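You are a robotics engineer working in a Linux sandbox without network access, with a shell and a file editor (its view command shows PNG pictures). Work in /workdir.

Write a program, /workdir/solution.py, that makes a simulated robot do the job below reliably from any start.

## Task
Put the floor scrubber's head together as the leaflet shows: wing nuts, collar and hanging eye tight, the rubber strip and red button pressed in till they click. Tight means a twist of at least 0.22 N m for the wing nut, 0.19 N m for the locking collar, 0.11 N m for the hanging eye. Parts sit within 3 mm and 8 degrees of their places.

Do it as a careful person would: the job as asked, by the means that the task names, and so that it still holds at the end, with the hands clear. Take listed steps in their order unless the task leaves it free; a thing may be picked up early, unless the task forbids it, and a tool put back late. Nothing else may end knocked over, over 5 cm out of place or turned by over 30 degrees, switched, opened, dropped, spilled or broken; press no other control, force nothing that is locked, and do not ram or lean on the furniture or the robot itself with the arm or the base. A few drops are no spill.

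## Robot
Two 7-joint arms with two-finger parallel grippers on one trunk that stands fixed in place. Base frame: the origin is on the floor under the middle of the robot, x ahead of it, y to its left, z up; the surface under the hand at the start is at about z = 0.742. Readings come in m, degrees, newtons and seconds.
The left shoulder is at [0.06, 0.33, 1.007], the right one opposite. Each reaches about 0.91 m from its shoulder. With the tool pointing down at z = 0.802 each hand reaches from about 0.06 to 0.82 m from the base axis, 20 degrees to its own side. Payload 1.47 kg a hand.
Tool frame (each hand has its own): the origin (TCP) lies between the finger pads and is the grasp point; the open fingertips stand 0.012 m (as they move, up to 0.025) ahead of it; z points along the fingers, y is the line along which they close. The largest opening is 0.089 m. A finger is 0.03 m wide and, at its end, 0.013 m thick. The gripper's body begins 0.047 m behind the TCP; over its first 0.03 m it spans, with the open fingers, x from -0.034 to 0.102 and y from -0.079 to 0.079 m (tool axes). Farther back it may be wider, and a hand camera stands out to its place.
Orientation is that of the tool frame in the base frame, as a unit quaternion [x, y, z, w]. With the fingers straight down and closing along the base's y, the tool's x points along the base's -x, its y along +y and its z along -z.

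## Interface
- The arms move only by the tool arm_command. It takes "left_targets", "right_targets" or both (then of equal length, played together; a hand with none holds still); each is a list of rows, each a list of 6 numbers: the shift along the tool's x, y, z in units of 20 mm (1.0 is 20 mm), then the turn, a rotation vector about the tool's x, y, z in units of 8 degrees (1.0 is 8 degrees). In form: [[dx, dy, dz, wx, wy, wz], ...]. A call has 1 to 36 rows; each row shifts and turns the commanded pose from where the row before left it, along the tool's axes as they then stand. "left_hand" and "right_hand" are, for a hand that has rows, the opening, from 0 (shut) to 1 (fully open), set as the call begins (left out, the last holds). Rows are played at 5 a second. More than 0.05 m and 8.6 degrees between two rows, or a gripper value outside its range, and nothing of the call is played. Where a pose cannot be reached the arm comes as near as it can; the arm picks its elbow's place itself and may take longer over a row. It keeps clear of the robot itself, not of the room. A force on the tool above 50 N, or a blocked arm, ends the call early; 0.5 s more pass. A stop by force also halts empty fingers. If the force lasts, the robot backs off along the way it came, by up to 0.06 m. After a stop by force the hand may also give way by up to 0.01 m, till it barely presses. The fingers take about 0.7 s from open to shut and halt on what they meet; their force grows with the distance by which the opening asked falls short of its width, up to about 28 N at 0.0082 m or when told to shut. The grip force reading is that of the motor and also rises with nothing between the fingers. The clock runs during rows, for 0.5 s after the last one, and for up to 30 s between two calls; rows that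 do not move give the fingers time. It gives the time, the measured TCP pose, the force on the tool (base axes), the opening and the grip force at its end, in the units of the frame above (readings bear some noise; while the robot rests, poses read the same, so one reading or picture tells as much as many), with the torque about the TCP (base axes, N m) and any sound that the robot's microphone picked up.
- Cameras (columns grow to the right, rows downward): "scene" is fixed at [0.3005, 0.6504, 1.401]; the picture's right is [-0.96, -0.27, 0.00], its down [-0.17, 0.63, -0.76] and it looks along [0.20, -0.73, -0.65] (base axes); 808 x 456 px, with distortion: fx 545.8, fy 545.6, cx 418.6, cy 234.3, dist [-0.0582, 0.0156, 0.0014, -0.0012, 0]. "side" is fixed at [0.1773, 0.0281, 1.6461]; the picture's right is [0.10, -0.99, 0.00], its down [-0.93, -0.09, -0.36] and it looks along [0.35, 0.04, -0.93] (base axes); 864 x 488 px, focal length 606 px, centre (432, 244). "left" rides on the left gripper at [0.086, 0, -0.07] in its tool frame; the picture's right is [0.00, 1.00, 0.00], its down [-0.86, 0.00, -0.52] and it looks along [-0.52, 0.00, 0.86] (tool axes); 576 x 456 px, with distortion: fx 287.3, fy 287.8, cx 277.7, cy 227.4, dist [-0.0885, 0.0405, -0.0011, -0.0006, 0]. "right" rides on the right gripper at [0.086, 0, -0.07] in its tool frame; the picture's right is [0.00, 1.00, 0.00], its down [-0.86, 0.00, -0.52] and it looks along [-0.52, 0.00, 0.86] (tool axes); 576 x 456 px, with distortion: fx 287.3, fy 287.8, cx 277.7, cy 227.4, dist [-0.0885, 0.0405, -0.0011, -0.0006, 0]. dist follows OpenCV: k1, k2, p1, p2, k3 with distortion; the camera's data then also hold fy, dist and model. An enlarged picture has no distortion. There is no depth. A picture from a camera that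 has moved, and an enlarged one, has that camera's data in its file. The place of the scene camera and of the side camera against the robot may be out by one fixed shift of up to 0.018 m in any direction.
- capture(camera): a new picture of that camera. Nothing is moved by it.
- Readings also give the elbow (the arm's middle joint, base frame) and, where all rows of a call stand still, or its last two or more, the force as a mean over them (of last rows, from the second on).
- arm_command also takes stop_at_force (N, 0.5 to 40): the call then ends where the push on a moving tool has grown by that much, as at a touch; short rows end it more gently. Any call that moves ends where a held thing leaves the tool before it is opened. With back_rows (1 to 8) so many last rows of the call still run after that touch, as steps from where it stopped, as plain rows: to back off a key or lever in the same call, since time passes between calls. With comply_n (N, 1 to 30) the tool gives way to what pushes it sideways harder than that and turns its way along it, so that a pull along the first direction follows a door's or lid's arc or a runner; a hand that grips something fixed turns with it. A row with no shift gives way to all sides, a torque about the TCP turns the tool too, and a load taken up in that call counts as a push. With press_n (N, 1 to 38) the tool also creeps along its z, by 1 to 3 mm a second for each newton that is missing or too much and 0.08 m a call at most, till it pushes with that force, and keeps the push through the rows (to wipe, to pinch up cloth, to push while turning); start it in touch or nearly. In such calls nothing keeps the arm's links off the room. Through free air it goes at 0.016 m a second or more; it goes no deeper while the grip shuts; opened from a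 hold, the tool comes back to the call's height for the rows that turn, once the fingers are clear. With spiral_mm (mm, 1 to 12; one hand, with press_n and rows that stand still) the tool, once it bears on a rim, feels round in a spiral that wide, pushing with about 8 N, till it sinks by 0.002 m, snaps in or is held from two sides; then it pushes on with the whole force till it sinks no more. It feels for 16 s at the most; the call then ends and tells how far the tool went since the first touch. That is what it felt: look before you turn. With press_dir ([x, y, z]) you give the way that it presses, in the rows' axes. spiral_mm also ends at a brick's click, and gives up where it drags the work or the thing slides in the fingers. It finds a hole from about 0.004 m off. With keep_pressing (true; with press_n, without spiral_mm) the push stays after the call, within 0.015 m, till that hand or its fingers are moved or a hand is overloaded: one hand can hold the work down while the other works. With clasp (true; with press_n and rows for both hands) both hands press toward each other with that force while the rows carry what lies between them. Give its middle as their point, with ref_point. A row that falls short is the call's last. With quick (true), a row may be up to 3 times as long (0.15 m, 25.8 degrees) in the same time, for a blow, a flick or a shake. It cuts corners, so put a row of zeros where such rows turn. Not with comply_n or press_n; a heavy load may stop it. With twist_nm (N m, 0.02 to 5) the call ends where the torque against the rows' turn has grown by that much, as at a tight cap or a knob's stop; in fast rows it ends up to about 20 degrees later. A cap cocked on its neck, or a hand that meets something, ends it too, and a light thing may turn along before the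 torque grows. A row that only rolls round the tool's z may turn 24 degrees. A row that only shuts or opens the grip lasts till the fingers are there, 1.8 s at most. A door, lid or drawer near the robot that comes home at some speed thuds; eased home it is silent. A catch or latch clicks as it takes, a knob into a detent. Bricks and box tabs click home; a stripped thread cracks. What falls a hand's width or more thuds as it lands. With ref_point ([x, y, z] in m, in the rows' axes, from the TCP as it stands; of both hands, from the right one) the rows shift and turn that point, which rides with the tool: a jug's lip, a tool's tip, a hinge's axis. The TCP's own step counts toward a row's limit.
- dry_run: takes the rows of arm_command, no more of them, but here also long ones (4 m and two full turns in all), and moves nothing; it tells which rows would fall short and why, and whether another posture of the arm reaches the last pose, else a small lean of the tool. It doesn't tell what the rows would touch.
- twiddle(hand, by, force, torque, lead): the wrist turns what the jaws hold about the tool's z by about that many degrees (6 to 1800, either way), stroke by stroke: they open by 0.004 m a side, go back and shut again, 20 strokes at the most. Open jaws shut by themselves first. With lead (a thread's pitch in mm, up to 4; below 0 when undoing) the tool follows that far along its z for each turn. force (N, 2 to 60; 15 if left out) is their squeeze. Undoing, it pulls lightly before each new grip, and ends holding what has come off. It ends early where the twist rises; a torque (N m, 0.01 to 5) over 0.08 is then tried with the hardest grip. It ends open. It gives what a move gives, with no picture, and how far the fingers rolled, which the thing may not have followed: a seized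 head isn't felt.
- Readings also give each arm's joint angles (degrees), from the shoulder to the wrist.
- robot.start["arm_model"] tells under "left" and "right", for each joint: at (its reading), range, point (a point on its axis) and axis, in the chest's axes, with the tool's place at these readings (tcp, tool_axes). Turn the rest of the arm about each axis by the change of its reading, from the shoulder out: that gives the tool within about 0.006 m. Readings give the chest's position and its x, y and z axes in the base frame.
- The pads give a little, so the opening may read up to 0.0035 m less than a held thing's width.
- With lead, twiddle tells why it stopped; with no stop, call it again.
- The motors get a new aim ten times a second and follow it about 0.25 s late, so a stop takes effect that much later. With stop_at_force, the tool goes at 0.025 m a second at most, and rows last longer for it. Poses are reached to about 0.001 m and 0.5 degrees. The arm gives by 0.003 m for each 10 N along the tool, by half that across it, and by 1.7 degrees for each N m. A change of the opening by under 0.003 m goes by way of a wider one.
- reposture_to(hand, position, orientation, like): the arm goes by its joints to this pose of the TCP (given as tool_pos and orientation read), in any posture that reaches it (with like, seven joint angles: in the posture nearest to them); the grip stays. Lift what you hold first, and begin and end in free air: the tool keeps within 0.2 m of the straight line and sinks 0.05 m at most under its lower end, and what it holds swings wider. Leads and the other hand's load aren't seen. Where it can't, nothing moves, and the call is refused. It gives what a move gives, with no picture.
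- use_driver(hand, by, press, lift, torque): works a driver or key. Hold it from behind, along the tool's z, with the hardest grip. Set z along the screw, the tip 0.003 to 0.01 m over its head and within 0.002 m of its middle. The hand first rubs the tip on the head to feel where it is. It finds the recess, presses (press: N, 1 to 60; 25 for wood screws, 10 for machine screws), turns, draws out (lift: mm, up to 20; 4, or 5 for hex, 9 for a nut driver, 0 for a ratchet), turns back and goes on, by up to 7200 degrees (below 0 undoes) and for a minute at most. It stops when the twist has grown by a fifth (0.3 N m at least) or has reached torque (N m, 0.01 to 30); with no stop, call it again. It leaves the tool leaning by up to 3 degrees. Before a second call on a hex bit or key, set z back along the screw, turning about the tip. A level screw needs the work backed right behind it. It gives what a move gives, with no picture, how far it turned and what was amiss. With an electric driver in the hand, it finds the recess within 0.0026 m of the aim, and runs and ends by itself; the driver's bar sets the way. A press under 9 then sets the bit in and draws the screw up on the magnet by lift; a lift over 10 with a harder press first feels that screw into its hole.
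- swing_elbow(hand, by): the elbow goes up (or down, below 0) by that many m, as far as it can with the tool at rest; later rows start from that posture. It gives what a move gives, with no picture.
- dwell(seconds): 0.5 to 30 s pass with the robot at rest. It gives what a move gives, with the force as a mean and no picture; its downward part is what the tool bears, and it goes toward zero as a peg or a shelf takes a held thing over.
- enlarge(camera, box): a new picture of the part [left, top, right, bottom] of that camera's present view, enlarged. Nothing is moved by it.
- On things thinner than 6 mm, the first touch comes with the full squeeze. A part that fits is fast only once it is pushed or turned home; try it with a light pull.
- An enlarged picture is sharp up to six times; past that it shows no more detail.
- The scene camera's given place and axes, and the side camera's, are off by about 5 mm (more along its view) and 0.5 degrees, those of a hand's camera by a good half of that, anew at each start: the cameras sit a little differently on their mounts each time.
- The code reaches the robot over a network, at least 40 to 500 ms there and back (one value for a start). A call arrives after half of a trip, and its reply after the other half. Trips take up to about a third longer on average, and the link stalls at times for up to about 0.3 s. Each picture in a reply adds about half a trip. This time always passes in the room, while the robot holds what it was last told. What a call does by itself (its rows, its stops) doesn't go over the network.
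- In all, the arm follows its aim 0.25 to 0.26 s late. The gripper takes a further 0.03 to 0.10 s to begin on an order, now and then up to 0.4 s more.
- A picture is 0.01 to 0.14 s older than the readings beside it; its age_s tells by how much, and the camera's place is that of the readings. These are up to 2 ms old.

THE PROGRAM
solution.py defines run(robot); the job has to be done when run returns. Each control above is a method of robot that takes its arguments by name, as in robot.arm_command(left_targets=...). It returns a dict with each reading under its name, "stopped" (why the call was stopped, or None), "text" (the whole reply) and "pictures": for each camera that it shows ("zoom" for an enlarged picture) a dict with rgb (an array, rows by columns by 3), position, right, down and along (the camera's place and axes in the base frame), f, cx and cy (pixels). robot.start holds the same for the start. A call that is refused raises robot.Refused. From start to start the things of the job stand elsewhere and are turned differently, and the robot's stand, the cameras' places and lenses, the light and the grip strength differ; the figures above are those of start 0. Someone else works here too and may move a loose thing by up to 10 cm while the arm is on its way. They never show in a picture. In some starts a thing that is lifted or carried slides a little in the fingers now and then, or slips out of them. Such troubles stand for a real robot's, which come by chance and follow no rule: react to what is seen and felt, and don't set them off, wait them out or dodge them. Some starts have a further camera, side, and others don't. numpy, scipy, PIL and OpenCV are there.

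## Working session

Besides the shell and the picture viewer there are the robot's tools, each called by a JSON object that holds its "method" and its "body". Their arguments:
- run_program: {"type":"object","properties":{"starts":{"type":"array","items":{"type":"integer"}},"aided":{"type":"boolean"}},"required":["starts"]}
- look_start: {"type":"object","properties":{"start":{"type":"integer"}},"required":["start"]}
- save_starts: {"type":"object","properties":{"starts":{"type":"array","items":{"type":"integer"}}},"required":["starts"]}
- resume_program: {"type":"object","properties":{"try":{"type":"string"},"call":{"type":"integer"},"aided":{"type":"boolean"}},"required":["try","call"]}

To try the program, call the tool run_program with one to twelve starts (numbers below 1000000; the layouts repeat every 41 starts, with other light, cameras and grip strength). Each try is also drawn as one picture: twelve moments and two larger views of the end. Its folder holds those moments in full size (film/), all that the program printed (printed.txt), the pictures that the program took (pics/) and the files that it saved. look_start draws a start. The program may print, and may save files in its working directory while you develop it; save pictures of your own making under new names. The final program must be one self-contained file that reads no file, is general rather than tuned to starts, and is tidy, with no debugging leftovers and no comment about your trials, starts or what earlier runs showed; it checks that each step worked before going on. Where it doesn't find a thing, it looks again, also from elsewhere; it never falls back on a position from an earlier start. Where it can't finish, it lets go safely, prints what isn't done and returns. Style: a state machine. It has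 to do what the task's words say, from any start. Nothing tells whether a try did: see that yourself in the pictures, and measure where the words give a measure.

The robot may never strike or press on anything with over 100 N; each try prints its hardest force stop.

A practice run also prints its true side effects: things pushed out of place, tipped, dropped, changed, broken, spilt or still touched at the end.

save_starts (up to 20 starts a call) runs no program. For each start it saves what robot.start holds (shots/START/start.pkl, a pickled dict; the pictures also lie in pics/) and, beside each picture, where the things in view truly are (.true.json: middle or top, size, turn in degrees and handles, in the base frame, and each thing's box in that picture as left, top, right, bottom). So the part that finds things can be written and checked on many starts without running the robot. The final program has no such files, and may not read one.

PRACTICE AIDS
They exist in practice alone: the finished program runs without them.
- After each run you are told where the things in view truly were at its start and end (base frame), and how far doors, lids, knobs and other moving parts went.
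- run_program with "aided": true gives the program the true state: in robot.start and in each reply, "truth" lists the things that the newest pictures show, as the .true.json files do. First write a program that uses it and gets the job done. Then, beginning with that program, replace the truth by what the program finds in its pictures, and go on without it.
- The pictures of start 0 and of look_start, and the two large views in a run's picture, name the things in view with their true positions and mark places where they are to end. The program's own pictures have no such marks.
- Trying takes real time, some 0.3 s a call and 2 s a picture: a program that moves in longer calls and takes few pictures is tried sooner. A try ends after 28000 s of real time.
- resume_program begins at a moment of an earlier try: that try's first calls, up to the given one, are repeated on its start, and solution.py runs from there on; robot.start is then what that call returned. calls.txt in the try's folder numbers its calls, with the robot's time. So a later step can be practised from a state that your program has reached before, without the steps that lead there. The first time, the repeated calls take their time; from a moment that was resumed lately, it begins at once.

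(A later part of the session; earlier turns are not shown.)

```bash
cd /workdir; cat > tab.py <<'E'
import json,glob,pickle,sys,os
import numpy as np
names=['scrubber block','socket plate','collet','wing nut','locking collar','rubber strip','colour button','hanging eye']
for s in sorted(int(x) for x in os.listdir('shots')):
    d=pickle.load(open(f'shots/{s}/start.pkl','rb'))
    T={}
    for f in glob.glob(f'shots/{s}/pics/*.true.json'):
        for t in json.load(open(f))['things']:
            T[(t['name'],tuple(t['centre']))]=t
    print('start',s,list(d['pictures']),'L',d['left_tool_pos'],'R',d['right_tool_pos'],'chest',d['chest position'])
    for n in names:
        for (m,c),t in T.items():
            if m==n: print('    %-16s'%n,c,t['size'],t['yaw'],t['tilt'],t['foot_top_z'], {k:v for k,v in t.items() if k not in('name','centre','size','yaw','tilt','foot_top_z','box')} or '')
    print('    others',sorted(set(m for m,c in T if m not in names)))
E
python3 tab.py
```

```text
start 0 ['scene', 'right', 'left', 'side'] L [0.4167, 0.2017, 1.0387] R [0.4299, -0.1718, 1.0784] chest [0.0002, 0.0001, 1.0072]
    scrubber block   (0.593, 0.029, 0.78) [0.27, 0.058, 0.072] -88.0 0 [0.744, 0.816] 
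    socket plate     (0.504, 0.17, 0.766) [0.148, 0.034, 0.044] -87.0 0 [0.744, 0.788] 
    collet           (0.526, 0.054, 0.755) [0.03, 0.03, 0.021] -95.0 0 [0.744, 0.765] 
    wing nut         (0.519, 0.286, 0.752) [0.034, 0.014, 0.02] 131.0 22 [0.737, 0.767] 
    wing nut         (0.463, -0.052, 0.754) [0.034, 0.014, 0.02] -107.0 0 [0.744, 0.764] 
    locking collar   (0.522, -0.036, 0.755) [0.04, 0.04, 0.022] -93.0 0 [0.744, 0.766] 
    rubber strip     (0.66, 0.14, 0.76) [0.2, 0.006, 0.032] -90.0 0 [0.744, 0.776] 
    colour button    (0.655, -0.084, 0.753) [0.018, 0.018, 0.018] 175.0 0 [0.744, 0.762] 
    hanging eye      (0.612, -0.16, 0.763) [0.027, 0.012, 0.037] -98.0 0 [0.744, 0.781] 
    others ['new washer', 'rail post', 'short peg']
start 1 ['scene', 'right', 'left', 'side'] L [0.4295, 0.1726, 1.0232] R [0.4791, -0.1299, 1.0492] chest [0.0001, 0.0, 1.007]
    scrubber block   (0.641, 0.033, 0.78) [0.27, 0.058, 0.072] -84.0 0 [0.744, 0.816] 
    socket plate     (0.562, 0.131, 0.766) [0.148, 0.034, 0.044] -88.0 0 [0.744, 0.788] 
    collet           (0.706, 0.24, 0.755) [0.03, 0.03, 0.021] 121.0 0 [0.744, 0.765] 
    wing nut         (0.699, 0.289, 0.754) [0.034, 0.014, 0.02] -3.0 0 [0.744, 0.764] 
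    wing nut         (0.708, -0.058, 0.754) [0.034, 0.014, 0.02] -86.0 0 [0.744, 0.764] 
    locking collar   (0.554, -0.034, 0.755) [0.04, 0.04, 0.022] -27.0 0 [0.744, 0.766] 
    rubber strip     (0.71, 0.09, 0.76) [0.2, 0.006, 0.032] -90.0 0 [0.744, 0.776] 
    colour button    (0.513, 0.111, 0.753) [0.018, 0.018, 0.018] 49.0 0 [0.744, 0.762] 
    hanging eye      (0.603, -0.194, 0.763) [0.027, 0.012, 0.037] 11.0 0 [0.744, 0.781] 
    others ['cross handle', 'new washer', 'rail post', 'short peg']
start 2 ['scene', 'right', 'left', 'side'] L [0.3962, 0.2393, 1.0706] R [0.4411, -0.1401, 1.0356] chest [0.0001, -0.0, 1.0068]
    scrubber block   (0.594, 0.047, 0.78) [0.27, 0.058, 0.072] -91.0 0 [0.744, 0.816] 
    socket plate     (0.505, 0.166, 0.766) [0.148, 0.034, 0.044] -92.0 0 [0.744, 0.788] 
    collet           (0.599, 0.33, 0.755) [0.03, 0.03, 0.021] 87.0 0 [0.744, 0.765] 
    wing nut         (0.586, 0.222, 0.754) [0.034, 0.014, 0.02] -21.0 0 [0.744, 0.764] 
    wing nut         (0.542, -0.134, 0.754) [0.034, 0.014, 0.02] 46.0 0 [0.744, 0.764] 
    locking collar   (0.498, 0.03, 0.755) [0.04, 0.04, 0.022] -35.0 0 [0.744, 0.766] 
    rubber strip     (0.66, 0.14, 0.76) [0.2, 0.006, 0.032] -90.0 0 [0.744, 0.776] 
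    colour button    (0.476, -0.117, 0.753) [0.018, 0.018, 0.018] -62.0 0 [0.744, 0.762] 
    hanging eye      (0.493, -0.032, 0.763) [0.027, 0.012, 0.037] 73.0 0 [0.744, 0.781] 
    others ['cross handle', 'rail post', 'short peg']
start 3 ['scene', 'right', 'left', 'side'] L [0.3693, 0.1299, 1.0797] R [0.4261, -0.1806, 1.0599] chest [-0.0001, 0.0, 1.0069]
    scrubber block   (0.64, -0.047, 0.78) [0.27, 0.058, 0.072] -84.0 0 [0.744, 0.816] 
    socket plate     (0.548, 0.078, 0.766) [0.148, 0.034, 0.044] -89.0 0 [0.744, 0.788] 
    collet           (0.611, 0.128, 0.755) [0.03, 0.03, 0.021] 11.0 0 [0.744, 0.765] 
    wing nut         (0.664, 0.227, 0.754) [0.034, 0.014, 0.02] 14.0 0 [0.744, 0.764] 
    wing nut         (0.545, -0.085, 0.754) [0.034, 0.014, 0.02] 132.0 0 [0.744, 0.764] 
    locking collar   (0.595, -0.236, 0.755) [0.04, 0.04, 0.022] 35.0 0 [0.744, 0.766] 
    rubber strip     (0.71, 0.04, 0.76) [0.2, 0.006, 0.032] -90.0 0 [0.744, 0.776] 
    colour button    (0.559, -0.138, 0.753) [0.018, 0.018, 0.018] 169.0 0 [0.744, 0.762] 
    hanging eye      (0.688, -0.219, 0.763) [0.027, 0.012, 0.037] 128.0 0 [0.744, 0.781] 
    others ['new washer', 'rail post', 'short peg']
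start 4 ['scene', 'right', 'left', 'side'] L [0.3726, 0.1209, 1.0976] R [0.596, -0.2908, 1.0047] chest [0.0001, -0.0001, 1.007]
    scrubber block   (0.684, 0.034, 0.78) [0.27, 0.058, 0.072] 86.0 0 [0.744, 0.816] 
    socket plate     (0.598, 0.098, 0.766) [0.148, 0.034, 0.044] -91.0 0 [0.744, 0.788] 
    collet           (0.662, -0.174, 0.755) [0.03, 0.03, 0.021] -177.0 0 [0.744, 0.765] 
    wing nut         (0.73, 0.288, 0.754) [0.034, 0.014, 0.02] -46.0 0 [0.744, 0.764] 
    wing nut         (0.747, -0.107, 0.754) [0.034, 0.014, 0.02] -88.0 0 [0.744, 0.764] 
    locking collar   (0.588, -0.034, 0.755) [0.04, 0.04, 0.022] -36.0 0 [0.744, 0.766] 
    rubber strip     (0.76, 0.09, 0.76) [0.2, 0.006, 0.032] -90.0 0 [0.744, 0.776] 
    colour button    (0.706, -0.15, 0.753) [0.018, 0.018, 0.018] 51.0 0 [0.744, 0.762] 
    hanging eye      (0.588, -0.153, 0.763) [0.027, 0.012, 0.037] 113.0 0 [0.744, 0.781] 
    others ['cloth rail', 'rail post', 'short peg']
start 5 ['scene', 'right', 'left', 'side'] L [0.3836, 0.0779, 1.0979] R [0.4179, -0.1988, 1.0329] chest [0.0, 0.0, 1.007]
    scrubber block   (0.583, 0.001, 0.78) [0.27, 0.058, 0.072] -88.0 0 [0.744, 0.816] 
    socket plate     (0.512, 0.13, 0.766) [0.148, 0.034, 0.044] -90.0 0 [0.744, 0.788] 
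    collet           (0.47, -0.163, 0.755) [0.03, 0.03, 0.021] -72.0 0 [0.744, 0.765] 
    wing nut         (0.636, 0.318, 0.754) [0.034, 0.014, 0.02] -128.0 0 [0.744, 0.764] 
    wing nut         (0.497, -0.234, 0.75) [0.034, 0.014, 0.02] 87.0 0 [0.74, 0.76] 
    locking collar   (0.617, 0.183, 0.755) [0.04, 0.04, 0.022] 98.0 0 [0.744, 0.766] 
    rubber strip     (0.66, 0.09, 0.76) [0.2, 0.006, 0.032] -90.0 0 [0.744, 0.776] 
    colour button    (0.544, -0.185, 0.753) [0.018, 0.018, 0.018] -90.0 90 [0.74, 0.765] 
    hanging eye      (0.61, -0.161, 0.763) [0.027, 0.012, 0.037] 170.0 0 [0.744, 0.781] 
    others ['cloth rail', 'rail post', 'short peg']
start 6 ['scene', 'right', 'left', 'side'] L [0.4578, 0.2261, 1.0747] R [0.3759, -0.11, 1.0828] chest [0.0, -0.0, 1.0069]
    scrubber block   (0.593, 0.105, 0.78) [0.27, 0.058, 0.072] -90.0 0 [0.744, 0.816] 
    socket plate     (0.505, 0.225, 0.766) [0.148, 0.034, 0.044] -92.0 0 [0.744, 0.788] 
    collet           (0.653, 0.046, 0.755) [0.03, 0.03, 0.021] 168.0 0 [0.744, 0.765] 
    wing nut         (0.525, 0.126, 0.754) [0.034, 0.014, 0.02] 2.0 0 [0.744, 0.764] 
    wing nut         (0.578, -0.07, 0.754) [0.034, 0.014, 0.02] -42.0 0 [0.744, 0.764] 
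    locking collar   (0.512, 0.017, 0.755) [0.04, 0.04, 0.022] 71.0 0 [0.744, 0.766] 
    rubber strip     (0.66, 0.19, 0.76) [0.2, 0.006, 0.032] -90.0 0 [0.744, 0.776] 
    colour button    (0.647, -0.064, 0.753) [0.018, 0.018, 0.018] 92.0 0 [0.744, 0.762] 
    hanging eye      (0.531, -0.079, 0.763) [0.027, 0.012, 0.037] 36.0 0 [0.744, 0.781] 
    others ['new washer', 'rail post', 'short peg']
start 7 ['scene', 'right', 'left', 'side'] L [0.4301, 0.1705, 1.0443] R [0.4191, -0.1965, 1.0367] chest [-0.0002, -0.0001, 1.007]
    scrubber block   (0.601, 0.054, 0.78) [0.27, 0.058, 0.072] -90.0 0 [0.744, 0.816] 
    socket plate     (0.512, 0.18, 0.766) [0.148, 0.034, 0.044] -90.0 0 [0.744, 0.788] 
    collet           (0.563, -0.178, 0.753) [0.03, 0.03, 0.021] 110.0 14 [0.738, 0.768] 
    wing nut         (0.56, 0.335, 0.754) [0.034, 0.014, 0.02] 7.0 0 [0.744, 0.764] 
    wing nut         (0.533, -0.046, 0.754) [0.034, 0.014, 0.02] 33.0 0 [0.744, 0.764] 
    locking collar   (0.62, 0.235, 0.755) [0.04, 0.04, 0.022] 92.0 0 [0.744, 0.766] 
    rubber strip     (0.66, 0.14, 0.76) [0.2, 0.006, 0.032] -90.0 0 [0.744, 0.776] 
    colour button    (0.518, -0.11, 0.752) [0.018, 0.018, 0.018] 7.0 61 [0.738, 0.766] 
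    hanging eye      (0.459, 0.117, 0.759) [0.027, 0.012, 0.037] 35.0 0 [0.74, 0.777] 
    others ['chrome shroud', 'cross handle', 'new washer', 'rail post', 'short peg']
start 8 ['scene', 'right', 'left', 'side'] L [0.4099, 0.2153, 1.0789] R [0.447, -0.12, 1.0175] chest [0.0001, -0.0, 1.007]
    scrubber block   (0.631, 0.131, 0.78) [0.27, 0.058, 0.072] -93.0 0 [0.744, 0.816] 
    socket plate     (0.552, 0.267, 0.766) [0.148, 0.034, 0.044] 81.0 0 [0.744, 0.788] 
    collet           (0.537, 0.139, 0.755) [0.03, 0.03, 0.021] -149.0 0 [0.744, 0.765] 
    wing nut         (0.628, -0.035, 0.754) [0.034, 0.014, 0.02] 30.0 0 [0.744, 0.764] 
    wing nut         (0.672, -0.112, 0.754) [0.034, 0.014, 0.02] 64.0 0 [0.744, 0.764] 
    locking collar   (0.555, 0.009, 0.755) [0.04, 0.04, 0.022] 172.0 0 [0.744, 0.766] 
    rubber strip     (0.71, 0.19, 0.76) [0.2, 0.006, 0.032] -90.0 0 [0.744, 0.776] 
    colour button    (0.588, -0.086, 0.753) [0.018, 0.018, 0.018] 170.0 0 [0.744, 0.762] 
    hanging eye      (0.522, -0.087, 0.748) [0.027, 0.012, 0.037] -83.0 101 [0.739, 0.758] 
    others ['drainer frame', 'rail post', 'short peg']
start 9 ['scene', 'right', 'left', 'side'] L [0.4725, 0.3054, 1.0399] R [0.3724, -0.121, 1.0993] chest [-0.0001, 0.0001, 1.0068]
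    scrubber block   (0.59, 0.083, 0.78) [0.27, 0.058, 0.072] -84.0 0 [0.744, 0.816] 
    socket plate     (0.514, 0.182, 0.766) [0.148, 0.034, 0.044] -91.0 0 [0.744, 0.788] 
    collet           (0.488, 0.29, 0.753) [0.03, 0.03, 0.021] 56.0 18 [0.737, 0.77] 
    wing nut         (0.506, 0.058, 0.754) [0.034, 0.014, 0.02] 15.0 0 [0.744, 0.764] 
    wing nut         (0.592, -0.083, 0.754) [0.034, 0.014, 0.02] -13.0 0 [0.744, 0.764] 
    locking collar   (0.491, -0.032, 0.755) [0.04, 0.04, 0.022] -88.0 0 [0.744, 0.766] 
    rubber strip     (0.66, 0.14, 0.76) [0.2, 0.006, 0.032] -90.0 0 [0.744, 0.776] 
    colour button    (0.594, -0.125, 0.753) [0.018, 0.018, 0.018] -136.0 0 [0.744, 0.762] 
    hanging eye      (0.478, -0.113, 0.749) [0.027, 0.012, 0.037] 94.0 99 [0.739, 0.758] 
    others ['brass headgear', 'chrome shroud', 'cross handle', 'new washer', 'rail post', 'short peg']
start 10 ['scene', 'right', 'left', 'side'] L [0.4485, 0.1148, 1.0339] R [0.4165, -0.2021, 1.0391] chest [-0.0, 0.0, 1.007]
    scrubber block   (0.593, 0.037, 0.78) [0.27, 0.058, 0.072] -90.0 0 [0.744, 0.816] 
    socket plate     (0.524, 0.129, 0.766) [0.148, 0.034, 0.044] 92.0 0 [0.744, 0.788] 
    collet           (0.535, -0.163, 0.755) [0.03, 0.03, 0.021] -99.0 0 [0.744, 0.765] 
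    wing nut         (0.584, 0.296, 0.754) [0.034, 0.014, 0.02] -87.0 0 [0.744, 0.764] 
    wing nut         (0.485, -0.231, 0.75) [0.034, 0.014, 0.02] 113.0 0 [0.74, 0.76] 
    locking collar   (0.505, -0.069, 0.755) [0.04, 0.04, 0.022] -168.0 0 [0.744, 0.766] 
    rubber strip     (0.66, 0.09, 0.76) [0.2, 0.006, 0.032] -90.0 0 [0.744, 0.776] 
    colour button    (0.644, -0.201, 0.753) [0.018, 0.018, 0.018] -148.0 0 [0.744, 0.762] 
    hanging eye      (0.49, -0.126, 0.763) [0.027, 0.012, 0.037] -108.0 0 [0.744, 0.781] 
    others ['new washer', 'rail post', 'short peg']
start 11 ['scene', 'right', 'left', 'side'] L [0.3848, 0.0721, 1.0545] R [0.4099, -0.2147, 1.069] chest [0.0, -0.0002, 1.0071]
    scrubber block   (0.706, -0.05, 0.78) [0.27, 0.058, 0.072] -89.0 0 [0.744, 0.816] 
    socket plate     (0.609, 0.071, 0.766) [0.148, 0.034, 0.044] -84.0 0 [0.744, 0.788] 
    collet           (0.628, -0.039, 0.755) [0.03, 0.03, 0.021] -89.0 0 [0.744, 0.765] 
    wing nut         (0.711, 0.245, 0.754) [0.034, 0.014, 0.02] 169.0 0 [0.744, 0.764] 
    wing nut         (0.664, -0.277, 0.75) [0.034, 0.014, 0.02] -25.0 0 [0.74, 0.76] 
    locking collar   (0.571, -0.161, 0.755) [0.04, 0.04, 0.022] 80.0 0 [0.744, 0.766] 
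    rubber strip     (0.76, 0.04, 0.76) [0.2, 0.006, 0.032] -90.0 0 [0.744, 0.776] 
    colour button    (0.679, -0.233, 0.753) [0.018, 0.018, 0.018] -154.0 0 [0.744, 0.762] 
    hanging eye      (0.631, -0.169, 0.763) [0.027, 0.012, 0.037] 103.0 0 [0.744, 0.781] 
    others ['new washer', 'rail post', 'short peg']
start 12 ['scene', 'right', 'left', 'side'] L [0.4067, 0.2209, 1.0641] R [0.3663, -0.1387, 1.0932] chest [0.0, 0.0, 1.0069]
    scrubber block   (0.685, 0.099, 0.78) [0.27, 0.058, 0.072] -91.0 0 [0.744, 0.816] 
    socket plate     (0.612, 0.23, 0.766) [0.148, 0.034, 0.044] -90.0 0 [0.744, 0.788] 
    collet           (0.594, 0.094, 0.755) [0.03, 0.03, 0.021] -19.0 0 [0.744, 0.765] 
    wing nut         (0.71, 0.282, 0.754) [0.034, 0.014, 0.02] -53.0 0 [0.744, 0.764] 
    wing nut         (0.711, -0.105, 0.754) [0.034, 0.014, 0.02] -15.0 0 [0.744, 0.764] 
    locking collar   (0.57, 0.019, 0.755) [0.04, 0.04, 0.022] -56.0 0 [0.744, 0.766] 
    rubber strip     (0.76, 0.19, 0.76) [0.2, 0.006, 0.032] -90.0 0 [0.744, 0.776] 
    colour button    (0.751, 0.007, 0.753) [0.018, 0.018, 0.018] 130.0 0 [0.744, 0.762] 
    hanging eye      (0.633, -0.067, 0.763) [0.027, 0.012, 0.037] 5.0 0 [0.744, 0.781] 
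    others ['new washer', 'rail post', 'short peg']
start 13 ['scene', 'right', 'left', 'side'] L [0.4215, 0.1909, 1.0377] R [0.3786, -0.0996, 1.0801] chest [-0.0001, 0.0001, 1.0071]
    scrubber block   (0.699, 0.103, 0.78) [0.27, 0.058, 0.072] -86.0 0 [0.744, 0.816] 
    socket plate     (0.612, 0.23, 0.766) [0.148, 0.034, 0.044] -90.0 0 [0.744, 0.788] 
    collet           (0.627, 0.112, 0.755) [0.03, 0.03, 0.021] -84.0 0 [0.744, 0.765] 
    wing nut         (0.673, 0.269, 0.754) [0.034, 0.014, 0.02] -178.0 0 [0.744, 0.764] 
    wing nut         (0.658, -0.083, 0.754) [0.034, 0.014, 0.02] 163.0 0 [0.744, 0.764] 
    locking collar   (0.574, -0.037, 0.755) [0.04, 0.04, 0.022] 125.0 0 [0.744, 0.766] 
    rubber strip     (0.76, 0.19, 0.76) [0.2, 0.006, 0.032] -90.0 0 [0.744, 0.776] 
    colour button    (0.603, -0.109, 0.753) [0.018, 0.018, 0.018] 118.0 0 [0.744, 0.762] 
    hanging eye      (0.615, 0.03, 0.763) [0.027, 0.012, 0.037] -25.0 0 [0.744, 0.781] 
    others ['new washer', 'rail post', 'short peg']
start 14 ['scene', 'right', 'left', 'side'] L [0.3731, 0.274, 1.0913] R [0.4533, -0.0926, 1.009] chest [-0.0001, -0.0002, 1.0071]
    scrubber block   (0.599, 0.116, 0.78) [0.27, 0.058, 0.072] -89.0 0 [0.744, 0.816] 
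    socket plate     (0.496, 0.233, 0.766) [0.148, 0.034, 0.044] -98.0 0 [0.744, 0.788] 
    collet           (0.522, 0.101, 0.755) [0.03, 0.03, 0.021] -87.0 0 [0.744, 0.765] 
    wing nut         (0.528, 0.337, 0.75) [0.034, 0.014, 0.02] -146.0 0 [0.74, 0.76] 
    wing nut         (0.463, 0.114, 0.754) [0.034, 0.014, 0.02] 100.0 0 [0.744, 0.764] 
    locking collar   (0.518, 0.029, 0.755) [0.04, 0.04, 0.022] -133.0 0 [0.744, 0.766] 
    rubber strip     (0.66, 0.19, 0.76) [0.2, 0.006, 0.032] -90.0 0 [0.744, 0.776] 
    colour button    (0.534, -0.074, 0.753) [0.018, 0.018, 0.018] -96.0 0 [0.744, 0.762] 
    hanging eye      (0.602, -0.058, 0.763) [0.027, 0.012, 0.037] 145.0 0 [0.744, 0.781] 
    others ['cross handle', 'rail post', 'short peg']
start 15 ['scene', 'right', 'left', 'side'] L [0.4208, 0.1928, 1.0307] R [0.3729, -0.1195, 1.0906] chest [-0.0, -0.0, 1.0069]
    scrubber block   (0.64, 0.084, 0.78) [0.27, 0.058, 0.072] -86.0 0 [0.744, 0.816] 
    socket plate     (0.547, 0.179, 0.766) [0.148, 0.034, 0.044] -90.0 0 [0.744, 0.788] 
    collet           (0.563, 0.03, 0.755) [0.03, 0.03, 0.021] -75.0 0 [0.744, 0.765] 
    wing nut         (0.659, 0.372, 0.754) [0.034, 0.014, 0.02] 101.0 0 [0.744, 0.764] 
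    wing nut         (0.543, -0.038, 0.754) [0.034, 0.014, 0.02] -82.0 0 [0.744, 0.764] 
    locking collar   (0.6, -0.134, 0.755) [0.04, 0.04, 0.022] -32.0 0 [0.744, 0.766] 
    rubber strip     (0.71, 0.14, 0.76) [0.2, 0.006, 0.032] -90.0 0 [0.744, 0.776] 
    colour button    (0.683, -0.092, 0.753) [0.018, 0.018, 0.018] -46.0 0 [0.744, 0.762] 
    hanging eye      (0.651, -0.184, 0.759) [0.027, 0.012, 0.037] 103.0 0 [0.74, 0.777] 
    others ['new washer', 'rail post', 'short peg']
start 16 ['scene', 'right', 'left', 'side'] L [0.4385, 0.1481, 1.0144] R [0.4061, -0.2218, 1.0854] chest [-0.0002, 0.0, 1.0072]
    scrubber block   (0.675, 0.03, 0.78) [0.27, 0.058, 0.072] -92.0 0 [0.744, 0.816] 
    socket plate     (0.588, 0.111, 0.766) [0.148, 0.034, 0.044] 89.0 0 [0.744, 0.788] 
    collet           (0.61, -0.013, 0.755) [0.03, 0.03, 0.021] -85.0 0 [0.744, 0.765] 
    wing nut         (0.639, 0.239, 0.752) [0.034, 0.014, 0.02] -31.0 19 [0.738, 0.766] 
    wing nut         (0.755, -0.234, 0.75) [0.034, 0.014, 0.02] 126.0 0 [0.74, 0.76] 
    locking collar   (0.667, -0.171, 0.755) [0.04, 0.04, 0.022] 176.0 0 [0.744, 0.766] 
    rubber strip     (0.76, 0.09, 0.76) [0.2, 0.006, 0.032] -90.0 0 [0.744, 0.776] 
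    colour button    (0.614, -0.102, 0.753) [0.018, 0.018, 0.018] 83.0 0 [0.744, 0.762] 
    hanging eye      (0.72, -0.186, 0.763) [0.027, 0.012, 0.037] -168.0 0 [0.744, 0.781] 
    others ['new washer', 'rail post', 'short peg']
start 17 ['scene', 'right', 'left', 'side'] L [0.3914, 0.2468, 1.062] R [0.385, -0.0725, 1.053] chest [-0.0, -0.0, 1.0071]
    scrubber block   (0.656, 0.102, 0.78) [0.27, 0.058, 0.072] -91.0 0 [0.744, 0.816] 
    socket plate     (0.566, 0.224, 0.766) [0.148, 0.034, 0.044] -82.0 0 [0.744, 0.788] 
    collet           (0.654, 0.282, 0.755) [0.03, 0.03, 0.021] 101.0 0 [0.744, 0.765] 
    wing nut         (0.684, 0.4, 0.754) [0.034, 0.014, 0.02] -74.0 0 [0.744, 0.764] 
    wing nut         (0.674, -0.101, 0.754) [0.034, 0.014, 0.02] 31.0 0 [0.744, 0.764] 
    locking collar   (0.565, 0.052, 0.755) [0.04, 0.04, 0.022] 27.0 0 [0.744, 0.766] 
    rubber strip     (0.71, 0.19, 0.76) [0.2, 0.006, 0.032] -90.0 0 [0.744, 0.776] 
    colour button    (0.518, -0.084, 0.753) [0.018, 0.018, 0.018] 121.0 0 [0.744, 0.762] 
    hanging eye      (0.511, -0.131, 0.759) [0.027, 0.012, 0.037] -93.0 0 [0.74, 0.777] 
    others ['new washer', 'rail post', 'short peg']
start 18 ['scene', 'right', 'left', 'side'] L [0.3904, 0.2972, 1.0606] R [0.4612, -0.0403, 1.1036] chest [-0.0001, 0.0001, 1.0071]
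    scrubber block   (0.589, 0.138, 0.78) [0.27, 0.058, 0.072] -91.0 0 [0.744, 0.816] 
    socket plate     (0.494, 0.283, 0.766) [0.148, 0.034, 0.044] 65.0 0 [0.744, 0.788] 
    collet           (0.626, 0.399, 0.755) [0.03, 0.03, 0.021] 18.0 0 [0.744, 0.765] 
    wing nut         (0.506, 0.133, 0.754) [0.034, 0.014, 0.02] 89.0 0 [0.744, 0.764] 
    wing nut         (0.65, 0.036, 0.754) [0.034, 0.014, 0.02] 115.0 0 [0.744, 0.764] 
    locking collar   (0.475, 0.021, 0.755) [0.04, 0.04, 0.022] 104.0 0 [0.744, 0.766] 
    rubber strip     (0.66, 0.24, 0.76) [0.2, 0.006, 0.032] -90.0 0 [0.744, 0.776] 
    colour button    (0.475, -0.077, 0.749) [0.018, 0.018, 0.018] -150.0 0 [0.74, 0.758] 
    hanging eye      (0.459, 0.11, 0.759) [0.027, 0.012, 0.037] 63.0 0 [0.74, 0.777] 
    others ['cross handle', 'new washer', 'rail post', 'short peg']
start 19 ['scene', 'right', 'left', 'side'] L [0.3787, 0.0993, 1.0934] R [0.3807, -0.2627, 1.1088] chest [0.0, -0.0, 1.007]
    scrubber block   (0.596, -0.033, 0.78) [0.27, 0.058, 0.072] -88.0 0 [0.744, 0.816] 
    socket plate     (0.592, 0.232, 0.766) [0.148, 0.034, 0.044] -6.0 0 [0.744, 0.788] 
    collet           (0.546, -0.212, 0.755) [0.03, 0.03, 0.021] 5.0 0 [0.744, 0.765] 
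    wing nut         (0.466, 0.008, 0.754) [0.034, 0.014, 0.02] 69.0 0 [0.744, 0.764] 
    wing nut         (0.605, -0.242, 0.754) [0.034, 0.014, 0.02] 32.0 0 [0.744, 0.764] 
    locking collar   (0.517, -0.089, 0.755) [0.04, 0.04, 0.022] 33.0 0 [0.744, 0.766] 
    rubber strip     (0.66, 0.04, 0.76) [0.2, 0.006, 0.032] -90.0 0 [0.744, 0.776] 
    colour button    (0.543, 0.138, 0.753) [0.018, 0.018, 0.018] 178.0 0 [0.744, 0.762] 
    hanging eye      (0.499, -0.195, 0.763) [0.027, 0.012, 0.037] 6.0 0 [0.744, 0.781] 
    others ['new washer', 'rail post', 'short peg']
start 20 ['scene', 'right', 'left', 'side'] L [0.4878, 0.3064, 1.0255] R [0.3832, -0.0812, 1.1041] chest [-0.0, 0.0001, 1.007]
    scrubber block   (0.696, 0.118, 0.78) [0.27, 0.058, 0.072] -89.0 0 [0.744, 0.816] 
    socket plate     (0.59, 0.25, 0.766) [0.148, 0.034, 0.044] -95.0 0 [0.744, 0.788] 
    collet           (0.616, 0.093, 0.755) [0.03, 0.03, 0.021] -87.0 0 [0.744, 0.765] 
    wing nut         (0.658, 0.289, 0.754) [0.034, 0.014, 0.02] -25.0 0 [0.744, 0.764] 
    wing nut         (0.663, -0.064, 0.754) [0.034, 0.014, 0.02] -18.0 0 [0.744, 0.764] 
    locking collar   (0.602, 0.035, 0.755) [0.04, 0.04, 0.022] -98.0 0 [0.744, 0.766] 
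    rubber strip     (0.76, 0.19, 0.76) [0.2, 0.006, 0.032] -90.0 0 [0.744, 0.776] 
    colour button    (0.563, -0.041, 0.753) [0.018, 0.018, 0.018] 114.0 0 [0.744, 0.762] 
    hanging eye      (0.593, -0.087, 0.763) [0.027, 0.012, 0.037] -163.0 0 [0.744, 0.781] 
    others ['chrome shroud', 'cross handle', 'new washer', 'rail post', 'short peg']
start 21 ['scene', 'right', 'left', 'side'] L [0.4424, 0.2989, 1.0255] R [0.3819, -0.086, 1.1021] chest [-0.0, 0.0001, 1.0072]
    scrubber block   (0.697, 0.134, 0.78) [0.27, 0.058, 0.072] -90.0 0 [0.744, 0.816] 
    socket plate     (0.614, 0.322, 0.766) [0.148, 0.034, 0.044] 81.0 0 [0.744, 0.788] 
    collet           (0.625, 0.069, 0.755) [0.03, 0.03, 0.021] -44.0 0 [0.744, 0.765] 
    wing nut         (0.688, 0.376, 0.754) [0.034, 0.014, 0.02] 140.0 0 [0.744, 0.764] 
    wing nut         (0.662, -0.047, 0.754) [0.034, 0.014, 0.02] -103.0 0 [0.744, 0.764] 
    locking collar   (0.739, -0.104, 0.755) [0.04, 0.04, 0.022] -77.0 0 [0.744, 0.766] 
    rubber strip     (0.76, 0.19, 0.76) [0.2, 0.006, 0.032] -90.0 0 [0.744, 0.776] 
    colour button    (0.621, 0.146, 0.753) [0.018, 0.018, 0.018] 171.0 0 [0.744, 0.762] 
    hanging eye      (0.573, -0.086, 0.749) [0.027, 0.012, 0.037] 89.0 100 [0.739, 0.758] 
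    others ['new washer', 'rail post', 'short peg']
start 22 ['scene', 'right', 'left', 'side'] L [0.4208, 0.1927, 1.0293] R [0.3566, -0.1616, 1.1037] chest [0.0, 0.0002, 1.0069]
    scrubber block   (0.639, 0.017, 0.78) [0.27, 0.058, 0.072] -90.0 0 [0.744, 0.816] 
    socket plate     (0.544, 0.217, 0.766) [0.148, 0.034, 0.044] -76.0 0 [0.744, 0.788] 
    collet           (0.628, 0.302, 0.755) [0.03, 0.03, 0.021] 18.0 0 [0.744, 0.765] 
    wing nut         (0.622, 0.184, 0.754) [0.034, 0.014, 0.02] -35.0 0 [0.744, 0.764] 
    wing nut         (0.704, -0.218, 0.754) [0.034, 0.014, 0.02] -138.0 0 [0.744, 0.764] 
    locking collar   (0.56, -0.026, 0.755) [0.04, 0.04, 0.022] -84.0 0 [0.744, 0.766] 
    rubber strip     (0.71, 0.09, 0.76) [0.2, 0.006, 0.032] -90.0 0 [0.744, 0.776] 
    colour button    (0.702, -0.106, 0.753) [0.018, 0.018, 0.018] -83.0 0 [0.744, 0.762] 
    hanging eye      (0.617, -0.167, 0.763) [0.027, 0.012, 0.037] 104.0 0 [0.744, 0.781] 
    others ['cross handle', 'new washer', 'rail post', 'short peg']
start 23 ['scene', 'right', 'left', 'side'] L [0.4406, 0.1422, 1.0639] R [0.4084, -0.2177, 1.0246] chest [-0.0001, -0.0001, 1.0067]
    scrubber block   (0.639, 0.015, 0.78) [0.27, 0.058, 0.072] -85.0 0 [0.744, 0.816] 
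    socket plate     (0.562, 0.13, 0.766) [0.148, 0.034, 0.044] -90.0 0 [0.744, 0.788] 
    collet           (0.611, -0.165, 0.755) [0.03, 0.03, 0.021] 176.0 0 [0.744, 0.765] 
    wing nut         (0.514, 0.112, 0.754) [0.034, 0.014, 0.02] -112.0 0 [0.744, 0.764] 
    wing nut         (0.7, -0.174, 0.754) [0.034, 0.014, 0.02] 45.0 0 [0.744, 0.764] 
    locking collar   (0.614, -0.231, 0.754) [0.04, 0.04, 0.022] -168.0 8 [0.739, 0.768] 
    rubber strip     (0.71, 0.09, 0.76) [0.2, 0.006, 0.032] -90.0 0 [0.744, 0.776] 
    colour button    (0.564, 0.031, 0.753) [0.018, 0.018, 0.018] -179.0 0 [0.744, 0.762] 
    hanging eye      (0.672, -0.234, 0.759) [0.027, 0.012, 0.037] -1.0 0 [0.74, 0.777] 
    others ['new washer', 'rail post', 'short peg']
start 24 ['scene', 'right', 'left', 'side'] L [0.4304, 0.1701, 1.062] R [0.407, -0.2201, 1.0405] chest [-0.0, -0.0, 1.007]
    scrubber block   (0.626, 0.056, 0.78) [0.27, 0.058, 0.072] -83.0 0 [0.744, 0.816] 
    socket plate     (0.538, 0.266, 0.766) [0.148, 0.034, 0.044] -98.0 0 [0.744, 0.788] 
    collet           (0.538, -0.121, 0.755) [0.03, 0.03, 0.021] -44.0 0 [0.744, 0.765] 
    wing nut         (0.62, 0.239, 0.754) [0.034, 0.014, 0.02] 132.0 0 [0.744, 0.764] 
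    wing nut         (0.69, -0.133, 0.754) [0.034, 0.014, 0.02] 33.0 0 [0.744, 0.764] 
    locking collar   (0.605, -0.122, 0.755) [0.04, 0.04, 0.022] 104.0 0 [0.744, 0.766] 
    rubber strip     (0.71, 0.14, 0.76) [0.2, 0.006, 0.032] -90.0 0 [0.744, 0.776] 
    colour button    (0.702, -0.016, 0.753) [0.018, 0.018, 0.018] -71.0 0 [0.744, 0.762] 
    hanging eye      (0.546, 0.008, 0.763) [0.027, 0.012, 0.037] 105.0 0 [0.744, 0.781] 
    others ['drainer frame', 'rail post', 'short peg']
start 25 ['scene', 'right', 'left', 'side'] L [0.3792, 0.2652, 1.1049] R [0.3791, -0.0972, 1.0594] chest [-0.0, 0.0, 1.0071]
    scrubber block   (0.643, 0.105, 0.78) [0.27, 0.058, 0.072] -90.0 0 [0.744, 0.816] 
    socket plate     (0.552, 0.271, 0.766) [0.148, 0.034, 0.044] 112.0 0 [0.744, 0.788] 
    collet           (0.704, 0.04, 0.755) [0.03, 0.03, 0.021] -88.0 0 [0.744, 0.765] 
    wing nut         (0.682, 0.38, 0.754) [0.034, 0.014, 0.02] -85.0 0 [0.744, 0.764] 
    wing nut         (0.551, 0.118, 0.754) [0.034, 0.014, 0.02] -18.0 0 [0.744, 0.764] 
    locking collar   (0.562, 0.058, 0.755) [0.04, 0.04, 0.022] -107.0 0 [0.744, 0.766] 
    rubber strip     (0.71, 0.19, 0.76) [0.2, 0.006, 0.032] -90.0 0 [0.744, 0.776] 
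    colour button    (0.567, -0.051, 0.753) [0.018, 0.018, 0.018] 129.0 0 [0.744, 0.762] 
    hanging eye      (0.516, -0.039, 0.763) [0.027, 0.012, 0.037] -119.0 0 [0.744, 0.781] 
    others ['new washer', 'rail post', 'short peg']
start 26 ['scene', 'right', 'left', 'side'] L [0.4255, 0.1819, 1.0223] R [0.4379, -0.1502, 1.0619] chest [-0.0002, -0.0002, 1.0071]
    scrubber block   (0.599, 0.09, 0.78) [0.27, 0.058, 0.072] -85.0 0 [0.744, 0.816] 
    socket plate     (0.512, 0.186, 0.766) [0.148, 0.034, 0.044] -86.0 0 [0.744, 0.788] 
    collet           (0.482, 0.069, 0.755) [0.03, 0.03, 0.021] 120.0 0 [0.744, 0.765] 
    wing nut         (0.601, 0.258, 0.754) [0.034, 0.014, 0.02] -29.0 0 [0.744, 0.764] 
    wing nut         (0.617, -0.105, 0.754) [0.034, 0.014, 0.02] 119.0 0 [0.744, 0.764] 
    locking collar   (0.537, 0.309, 0.755) [0.04, 0.04, 0.022] -179.0 0 [0.744, 0.766] 
    rubber strip     (0.66, 0.14, 0.76) [0.2, 0.006, 0.032] -90.0 0 [0.744, 0.776] 
    colour button    (0.627, -0.151, 0.753) [0.018, 0.018, 0.018] -52.0 0 [0.744, 0.762] 
    hanging eye      (0.491, -0.129, 0.763) [0.027, 0.012, 0.037] 24.0 0 [0.744, 0.781] 
    others ['new washer', 'rail post', 'short peg']
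start 27 ['scene', 'right', 'left', 'side'] L [0.3839, 0.0773, 1.108] R [0.4248, -0.3233, 1.0027] chest [0.0002, -0.0002, 1.0069]
    scrubber block   (0.593, -0.08, 0.78) [0.27, 0.058, 0.072] -91.0 0 [0.744, 0.816] 
    socket plate     (0.556, 0.181, 0.766) [0.148, 0.034, 0.044] 85.0 0 [0.744, 0.788] 
    collet           (0.5, -0.111, 0.755) [0.03, 0.03, 0.021] 152.0 0 [0.744, 0.765] 
    wing nut         (0.65, 0.222, 0.754) [0.034, 0.014, 0.02] 55.0 0 [0.744, 0.764] 
    wing nut         (0.611, -0.296, 0.75) [0.034, 0.014, 0.02] 154.0 0 [0.74, 0.76] 
    locking collar   (0.47, -0.286, 0.755) [0.04, 0.04, 0.022] -76.0 0 [0.744, 0.766] 
    rubber strip     (0.66, 0.04, 0.76) [0.2, 0.006, 0.032] -90.0 0 [0.744, 0.776] 
    colour button    (0.528, 0.001, 0.753) [0.018, 0.018, 0.018] -28.0 0 [0.744, 0.762] 
    hanging eye      (0.541, -0.254, 0.749) [0.027, 0.012, 0.037] 176.0 99 [0.74, 0.758] 
    others ['cloth rail', 'rail post', 'short peg']
start 28 ['scene', 'right', 'left', 'side'] L [0.4618, 0.302, 1.0326] R [0.3835, -0.0789, 1.075] chest [0.0, -0.0002, 1.007]
    scrubber block   (0.605, 0.165, 0.78) [0.27, 0.058, 0.072] -87.0 0 [0.744, 0.816] 
    socket plate     (0.515, 0.266, 0.766) [0.148, 0.034, 0.044] -101.0 0 [0.744, 0.788] 
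    collet           (0.516, 0.157, 0.755) [0.03, 0.03, 0.021] -95.0 0 [0.744, 0.765] 
    wing nut         (0.508, 0.433, 0.754) [0.034, 0.014, 0.02] -108.0 0 [0.744, 0.764] 
    wing nut         (0.627, -0.062, 0.754) [0.034, 0.014, 0.02] 117.0 0 [0.744, 0.764] 
    locking collar   (0.532, 0.066, 0.755) [0.04, 0.04, 0.022] -92.0 0 [0.744, 0.766] 
    rubber strip     (0.66, 0.24, 0.76) [0.2, 0.006, 0.032] -90.0 0 [0.744, 0.776] 
    colour button    (0.491, -0.076, 0.749) [0.018, 0.018, 0.018] 151.0 0 [0.74, 0.758] 
    hanging eye      (0.55, -0.027, 0.763) [0.027, 0.012, 0.037] 29.0 0 [0.744, 0.781] 
    others ['new washer', 'rail post', 'short peg']
start 29 ['scene', 'right', 'left', 'side'] L [0.3643, 0.1436, 1.0811] R [0.4418, -0.1381, 1.0212] chest [0.0002, -0.0001, 1.0069]
    scrubber block   (0.643, 0.049, 0.78) [0.27, 0.058, 0.072] -94.0 0 [0.744, 0.816] 
    socket plate     (0.56, 0.119, 0.766) [0.148, 0.034, 0.044] -87.0 0 [0.744, 0.788] 
    collet           (0.687, 0.239, 0.755) [0.03, 0.03, 0.021] 124.0 0 [0.744, 0.765] 
    wing nut         (0.55, 0.24, 0.751) [0.034, 0.014, 0.02] 160.0 16 [0.739, 0.764] 
    wing nut         (0.549, -0.238, 0.746) [0.034, 0.014, 0.02] 34.0 97 [0.735, 0.757] 
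    locking collar   (0.543, -0.006, 0.755) [0.04, 0.04, 0.022] 33.0 0 [0.744, 0.766] 
    rubber strip     (0.71, 0.09, 0.76) [0.2, 0.006, 0.032] -90.0 0 [0.744, 0.776] 
    colour button    (0.59, -0.152, 0.753) [0.018, 0.018, 0.018] 167.0 0 [0.744, 0.762] 
    hanging eye      (0.64, -0.139, 0.763) [0.027, 0.012, 0.037] 36.0 0 [0.744, 0.781] 
    others ['new washer', 'rail post', 'short peg']
```

```bash
cd /workdir; cat > solution.py <<'E'
import numpy as np
from PIL import Image
def run(robot):
    print([m for m in dir(robot) if not m.startswith('__')])
    for i,(cam,box) in enumerate([('side',[320,0,470,85]),('side',[460,0,610,85]),('side',[320,70,470,155]),('side',[450,70,600,155]),
       ('scene',[85,120,225,260]),('scene',[180,60,330,210]),('scene',[140,200,300,350]),('scene',[220,140,340,260]),
       ('side',[330,145,470,225]),('side',[460,160,600,240]),('side',[315,215,460,295]),('side',[450,225,595,305])]):
        r=robot.enlarge(camera=cam,box=box)
        p=r['pictures']['zoom']
        print(cam,box,{k:(v if k!='rgb' else v.shape) for k,v in p.items()})
    print(r['text'])
E
```

```text
(no output)
```

{"method": "run_program", "body": {"starts": [0]}}

```text
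start 0: the program ran to its end; ended at 1 s after 12 calls; force stops 0; side effects: none; picture: runs/004_start0/film.png
truly, at the start (base frame, m): scrubber block middle [0.593, 0.029, 0.78], turned -88.0 degrees; socket plate middle [0.504, 0.17, 0.766], turned -87.0 degrees; collet middle [0.526, 0.054, 0.755], turned -95.0 degrees; wing nut middle [0.519, 0.286, 0.752], turned 131.0 degrees; wing nut middle [0.463, -0.052, 0.754], turned -107.0 degrees; locking collar middle [0.522, -0.036, 0.755], turned -93.0 degrees; rubber strip middle [0.66, 0.14, 0.76], turned -90.0 degrees; colour button middle [0.655, -0.084, 0.753], turned 175.0 degrees; hanging eye middle [0.612, -0.16, 0.763], turned -98.0 degrees; rail post middle [0.415, -0.238, 0.827], turned -90.0 degrees; rail post middle [0.415, -0.298, 0.827], turned -90.0 degrees; short peg middle [0.325, -0.238, 0.782], turned -90.0 degrees; short peg middle [0.325, -0.295, 0.782], turned -90.0 degrees; short peg middle [0.26, -0.238, 0.782], turned -90.0 degrees; new washer middle [0.525, 0.38, 0.757], turned -90.0 degrees; short peg middle [0.26, -0.295, 0.782], turned -90.0 degrees
truly, at the end (base frame, m): scrubber block middle [0.593, 0.029, 0.78], turned -88.0 degrees; socket plate middle [0.504, 0.17, 0.766], turned -87.0 degrees; collet middle [0.526, 0.054, 0.755], turned -95.0 degrees; wing nut middle [0.519, 0.286, 0.752], turned 131.0 degrees; wing nut middle [0.463, -0.052, 0.754], turned -107.0 degrees; locking collar middle [0.522, -0.036, 0.755], turned -93.0 degrees; rubber strip middle [0.66, 0.14, 0.76], turned -90.0 degrees; colour button middle [0.655, -0.084, 0.753], turned 175.0 degrees; hanging eye middle [0.612, -0.16, 0.763], turned -98.0 degrees; rail post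 middle [0.415, -0.238, 0.827], turned -90.0 degrees; rail post middle [0.415, -0.298, 0.827], turned -90.0 degrees; short peg middle [0.325, -0.238, 0.782], turned -90.0 degrees; short peg middle [0.325, -0.295, 0.782], turned -90.0 degrees; short peg middle [0.26, -0.238, 0.782], turned -90.0 degrees; new washer middle [0.525, 0.38, 0.757], turned -90.0 degrees; short peg middle [0.26, -0.295, 0.782], turned -90.0 degrees
.9948,  0.    ]), 'down': array([-0.9294, -0.0949, -0.3566]), 'along': array([ 0.3547,  0.0362, -0.9343]), 'f': 3480.7, 'cx': -101.9, 'cy': 999.0, 'age_s': 0.11, 'rgb': (488, 864, 3)}
scene [85, 120, 225, 260] {'position': array([0.3005, 0.6504, 1.401 ]), 'right': array([-0.9634, -0.2679,  0.    ]), 'down': array([-0.1746,  0.6279, -0.7584]), 'along': array([ 0.2032, -0.7307, -0.6518]), 'f': 1736.1, 'cx': 1255.3, 'cy': 372.8, 'age_s': 0.117, 'rgb': (455, 808, 3)}
scene [180, 60, 330, 210] {'position': array([0.3005, 0.6504, 1.401 ]), 'right': array([-0.9634, -0.2679,  0.    ]), 'down': array([-0.1746,  0.6279, -0.7584]), 'along': array([ 0.2032, -0.7307, -0.6518]), 'f': 1623.8, 'cx': 896.3, 'cy': 527.7, 'age_s': 0.127, 'rgb': (455, 808, 3)}
scene [140, 200, 300, 350] {'position': array([0.3005, 0.6504, 1.401 ]), 'right': array([-0.9634, -0.2679,  0.    ]), 'down': array([-0.1746,  0.6279, -0.7584]), 'along': array([ 0.2032, -0.7307, -0.6518]), 'f': 1632.0, 'cx': 1004.1, 'cy': 104.7, 'age_s': 0.117, 'rgb': (455, 808, 3)}
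scene [220, 140, 340, 260] {'position': array([0.3005, 0.6504, 1.401 ]), 'right': array([-0.9634, -0.2679,  0.    ]), 'down': array([-0.1746,  0.6279, -0.7584]), 'along': array([ 0.2032, -0.7307, -0.6518]), 'f': 2053.4, 'cx': 928.5, 'cy': 358.4, 'age_s': 0.118, 'rgb': (455, 808, 3)}
side [330, 145, 470, 225] {'position': array([0.1773, 0.0281, 1.6461]), 'right': array([ 0.1016, -0.9948,  0.    ]), 'down': array([-0.9294, -0.0949, -0.3566]), 'along': array([ 0.3547,  0.0362, -0.9343]), 'f': 3698.2, 'cx': 627.2, 'cy': 603.9, 'age_s': 0.121, 'rgb': (488, 864, 3)}
side [460, 160, 600, 240] {'position': array([0.1773, 0.0281, 1.6461]), 'right': array([ 0.1016, -0.9948,  0.    ]), 'down': array([-0.9294, -0.0949, -0.3566]), 'along': array([ 0.3547,  0.0362, -0.9343]), 'f': 3698.2, 'cx': -165.8, 'cy': 512.4, 'age_s': 0.121, 'rgb': (488, 864, 3)}
side [315, 215, 460, 295] {'position': array([0.1773, 0.0281, 1.6461]), 'right': array([ 0.1016, -0.9948,  0.    ]), 'down': array([-0.9294, -0.0949, -0.3566]), 'along': array([ 0.3547,  0.0362, -0.9343]), 'f': 3612.5, 'cx': 697.2, 'cy': 178.5, 'age_s': 0.121, 'rgb': (488, 864, 3)}
side [450, 225, 595, 305] {'position': array([0.1773, 0.0281, 1.6461]), 'right': array([ 0.1016, -0.9948,  0.    ]), 'down': array([-0.9294, -0.0949, -0.3566]), 'along': array([ 0.3547,  0.0362, -0.9343]), 'f': 3612.5, 'cx': -107.3, 'cy': 118.9, 'age_s': 0.111, 'rgb': (488, 864, 3)}
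5.96 times; it has an f, cx and cy of its own
```

```bash
cd /workdir; ls runs/004_start0 runs/004_start0/pics; cat runs/004_start0/printed.txt | head -3; cat runs/004_start0/calls.txt; cat > mont.py <<'E'
import sys
from PIL import Image
def mont(files,out,cols=2,scale=1.0):
    ims=[Image.open(f).convert('RGB') for f in files]
    w=max(i.width for i in ims);h=max(i.height for i in ims)
    rows=(len(ims)+cols-1)//cols
    M=Image.new('RGB',(w*cols,h*rows))
    for k,i in enumerate(ims): M.paste(i,((k%cols)*w,(k//cols)*h))
    if scale!=1: M=M.resize((int(M.width*scale),int(M.height*scale)),Image.LANCZOS)
    M.save(out)
if __name__=='__main__':
    mont(sys.argv[4:],sys.argv[1],int(sys.argv[2]),float(sys.argv[3]))
E
mkdir -p v; f=(runs/004_start0/pics/*zoom*.png); python3 mont.py v/a.png 2 1 ${f[@]:0:4};python3 mont.py v/b.png 2 1 ${f[@]:4:4};python3 mont.py v/c.png 2 1 ${f[@]:8:4}
```

```text
runs/004_start0:
calls.txt
film
film.png
pics
printed.txt
solution.py

runs/004_start0/pics:
000_left.json
000_left.png
000_right.json
000_right.png
000_scene.json
000_scene.png
000_side.json
000_side.png
001_zoom.json
001_zoom.png
002_zoom.json
002_zoom.png
003_zoom.json
003_zoom.png
004_zoom.json
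004_zoom.png
005_zoom.json
005_zoom.png
006_zoom.json
006_zoom.png
007_zoom.json
007_zoom.png
008_zoom.json
008_zoom.png
009_zoom.json
009_zoom.png
010_zoom.json
010_zoom.png
011_zoom.json
011_zoom.png
012_zoom.json
012_zoom.png
['Refused', '_answer', '_n', 'start']
side [320, 0, 470, 85] {'position': array([0.1773, 0.0281, 1.6461]), 'right': array([ 0.1016, -0.9948,  0.    ]), 'down': array([-0.9294, -0.0949, -0.3566]), 'along': array([ 0.3547,  0.0362, -0.9343]), 'f': 3480.7, 'cx': 644.4, 'cy': 1400.8, 'age_s': 0.106, 'rgb': (488, 864, 3)}
side [460, 0, 610, 85] {'position': array([0.1773, 0.0281, 1.6461]), 'right': array([ 0.1016, -0.9948,  0.    ]), 'down': array([-0.9294, -0.0949, -0.3566]), 'along': array([ 0.3547,  0.0362, -0.9343]), 'f': 3480.7, 'cx': -159.3, 'cy': 1400.8, 'age_s': 0.129, 'rgb': (488, 864, 3)}
1 0.1 s enlarge
2 0.2 s enlarge
3 0.3 s enlarge
4 0.3 s enlarge
5 0.5 s enlarge
6 0.6 s enlarge
7 0.7 s enlarge
8 0.8 s enlarge
9 0.9 s enlarge
10 1.0 s enlarge
11 1.1 s enlarge
12 1.1 s enlarge
```

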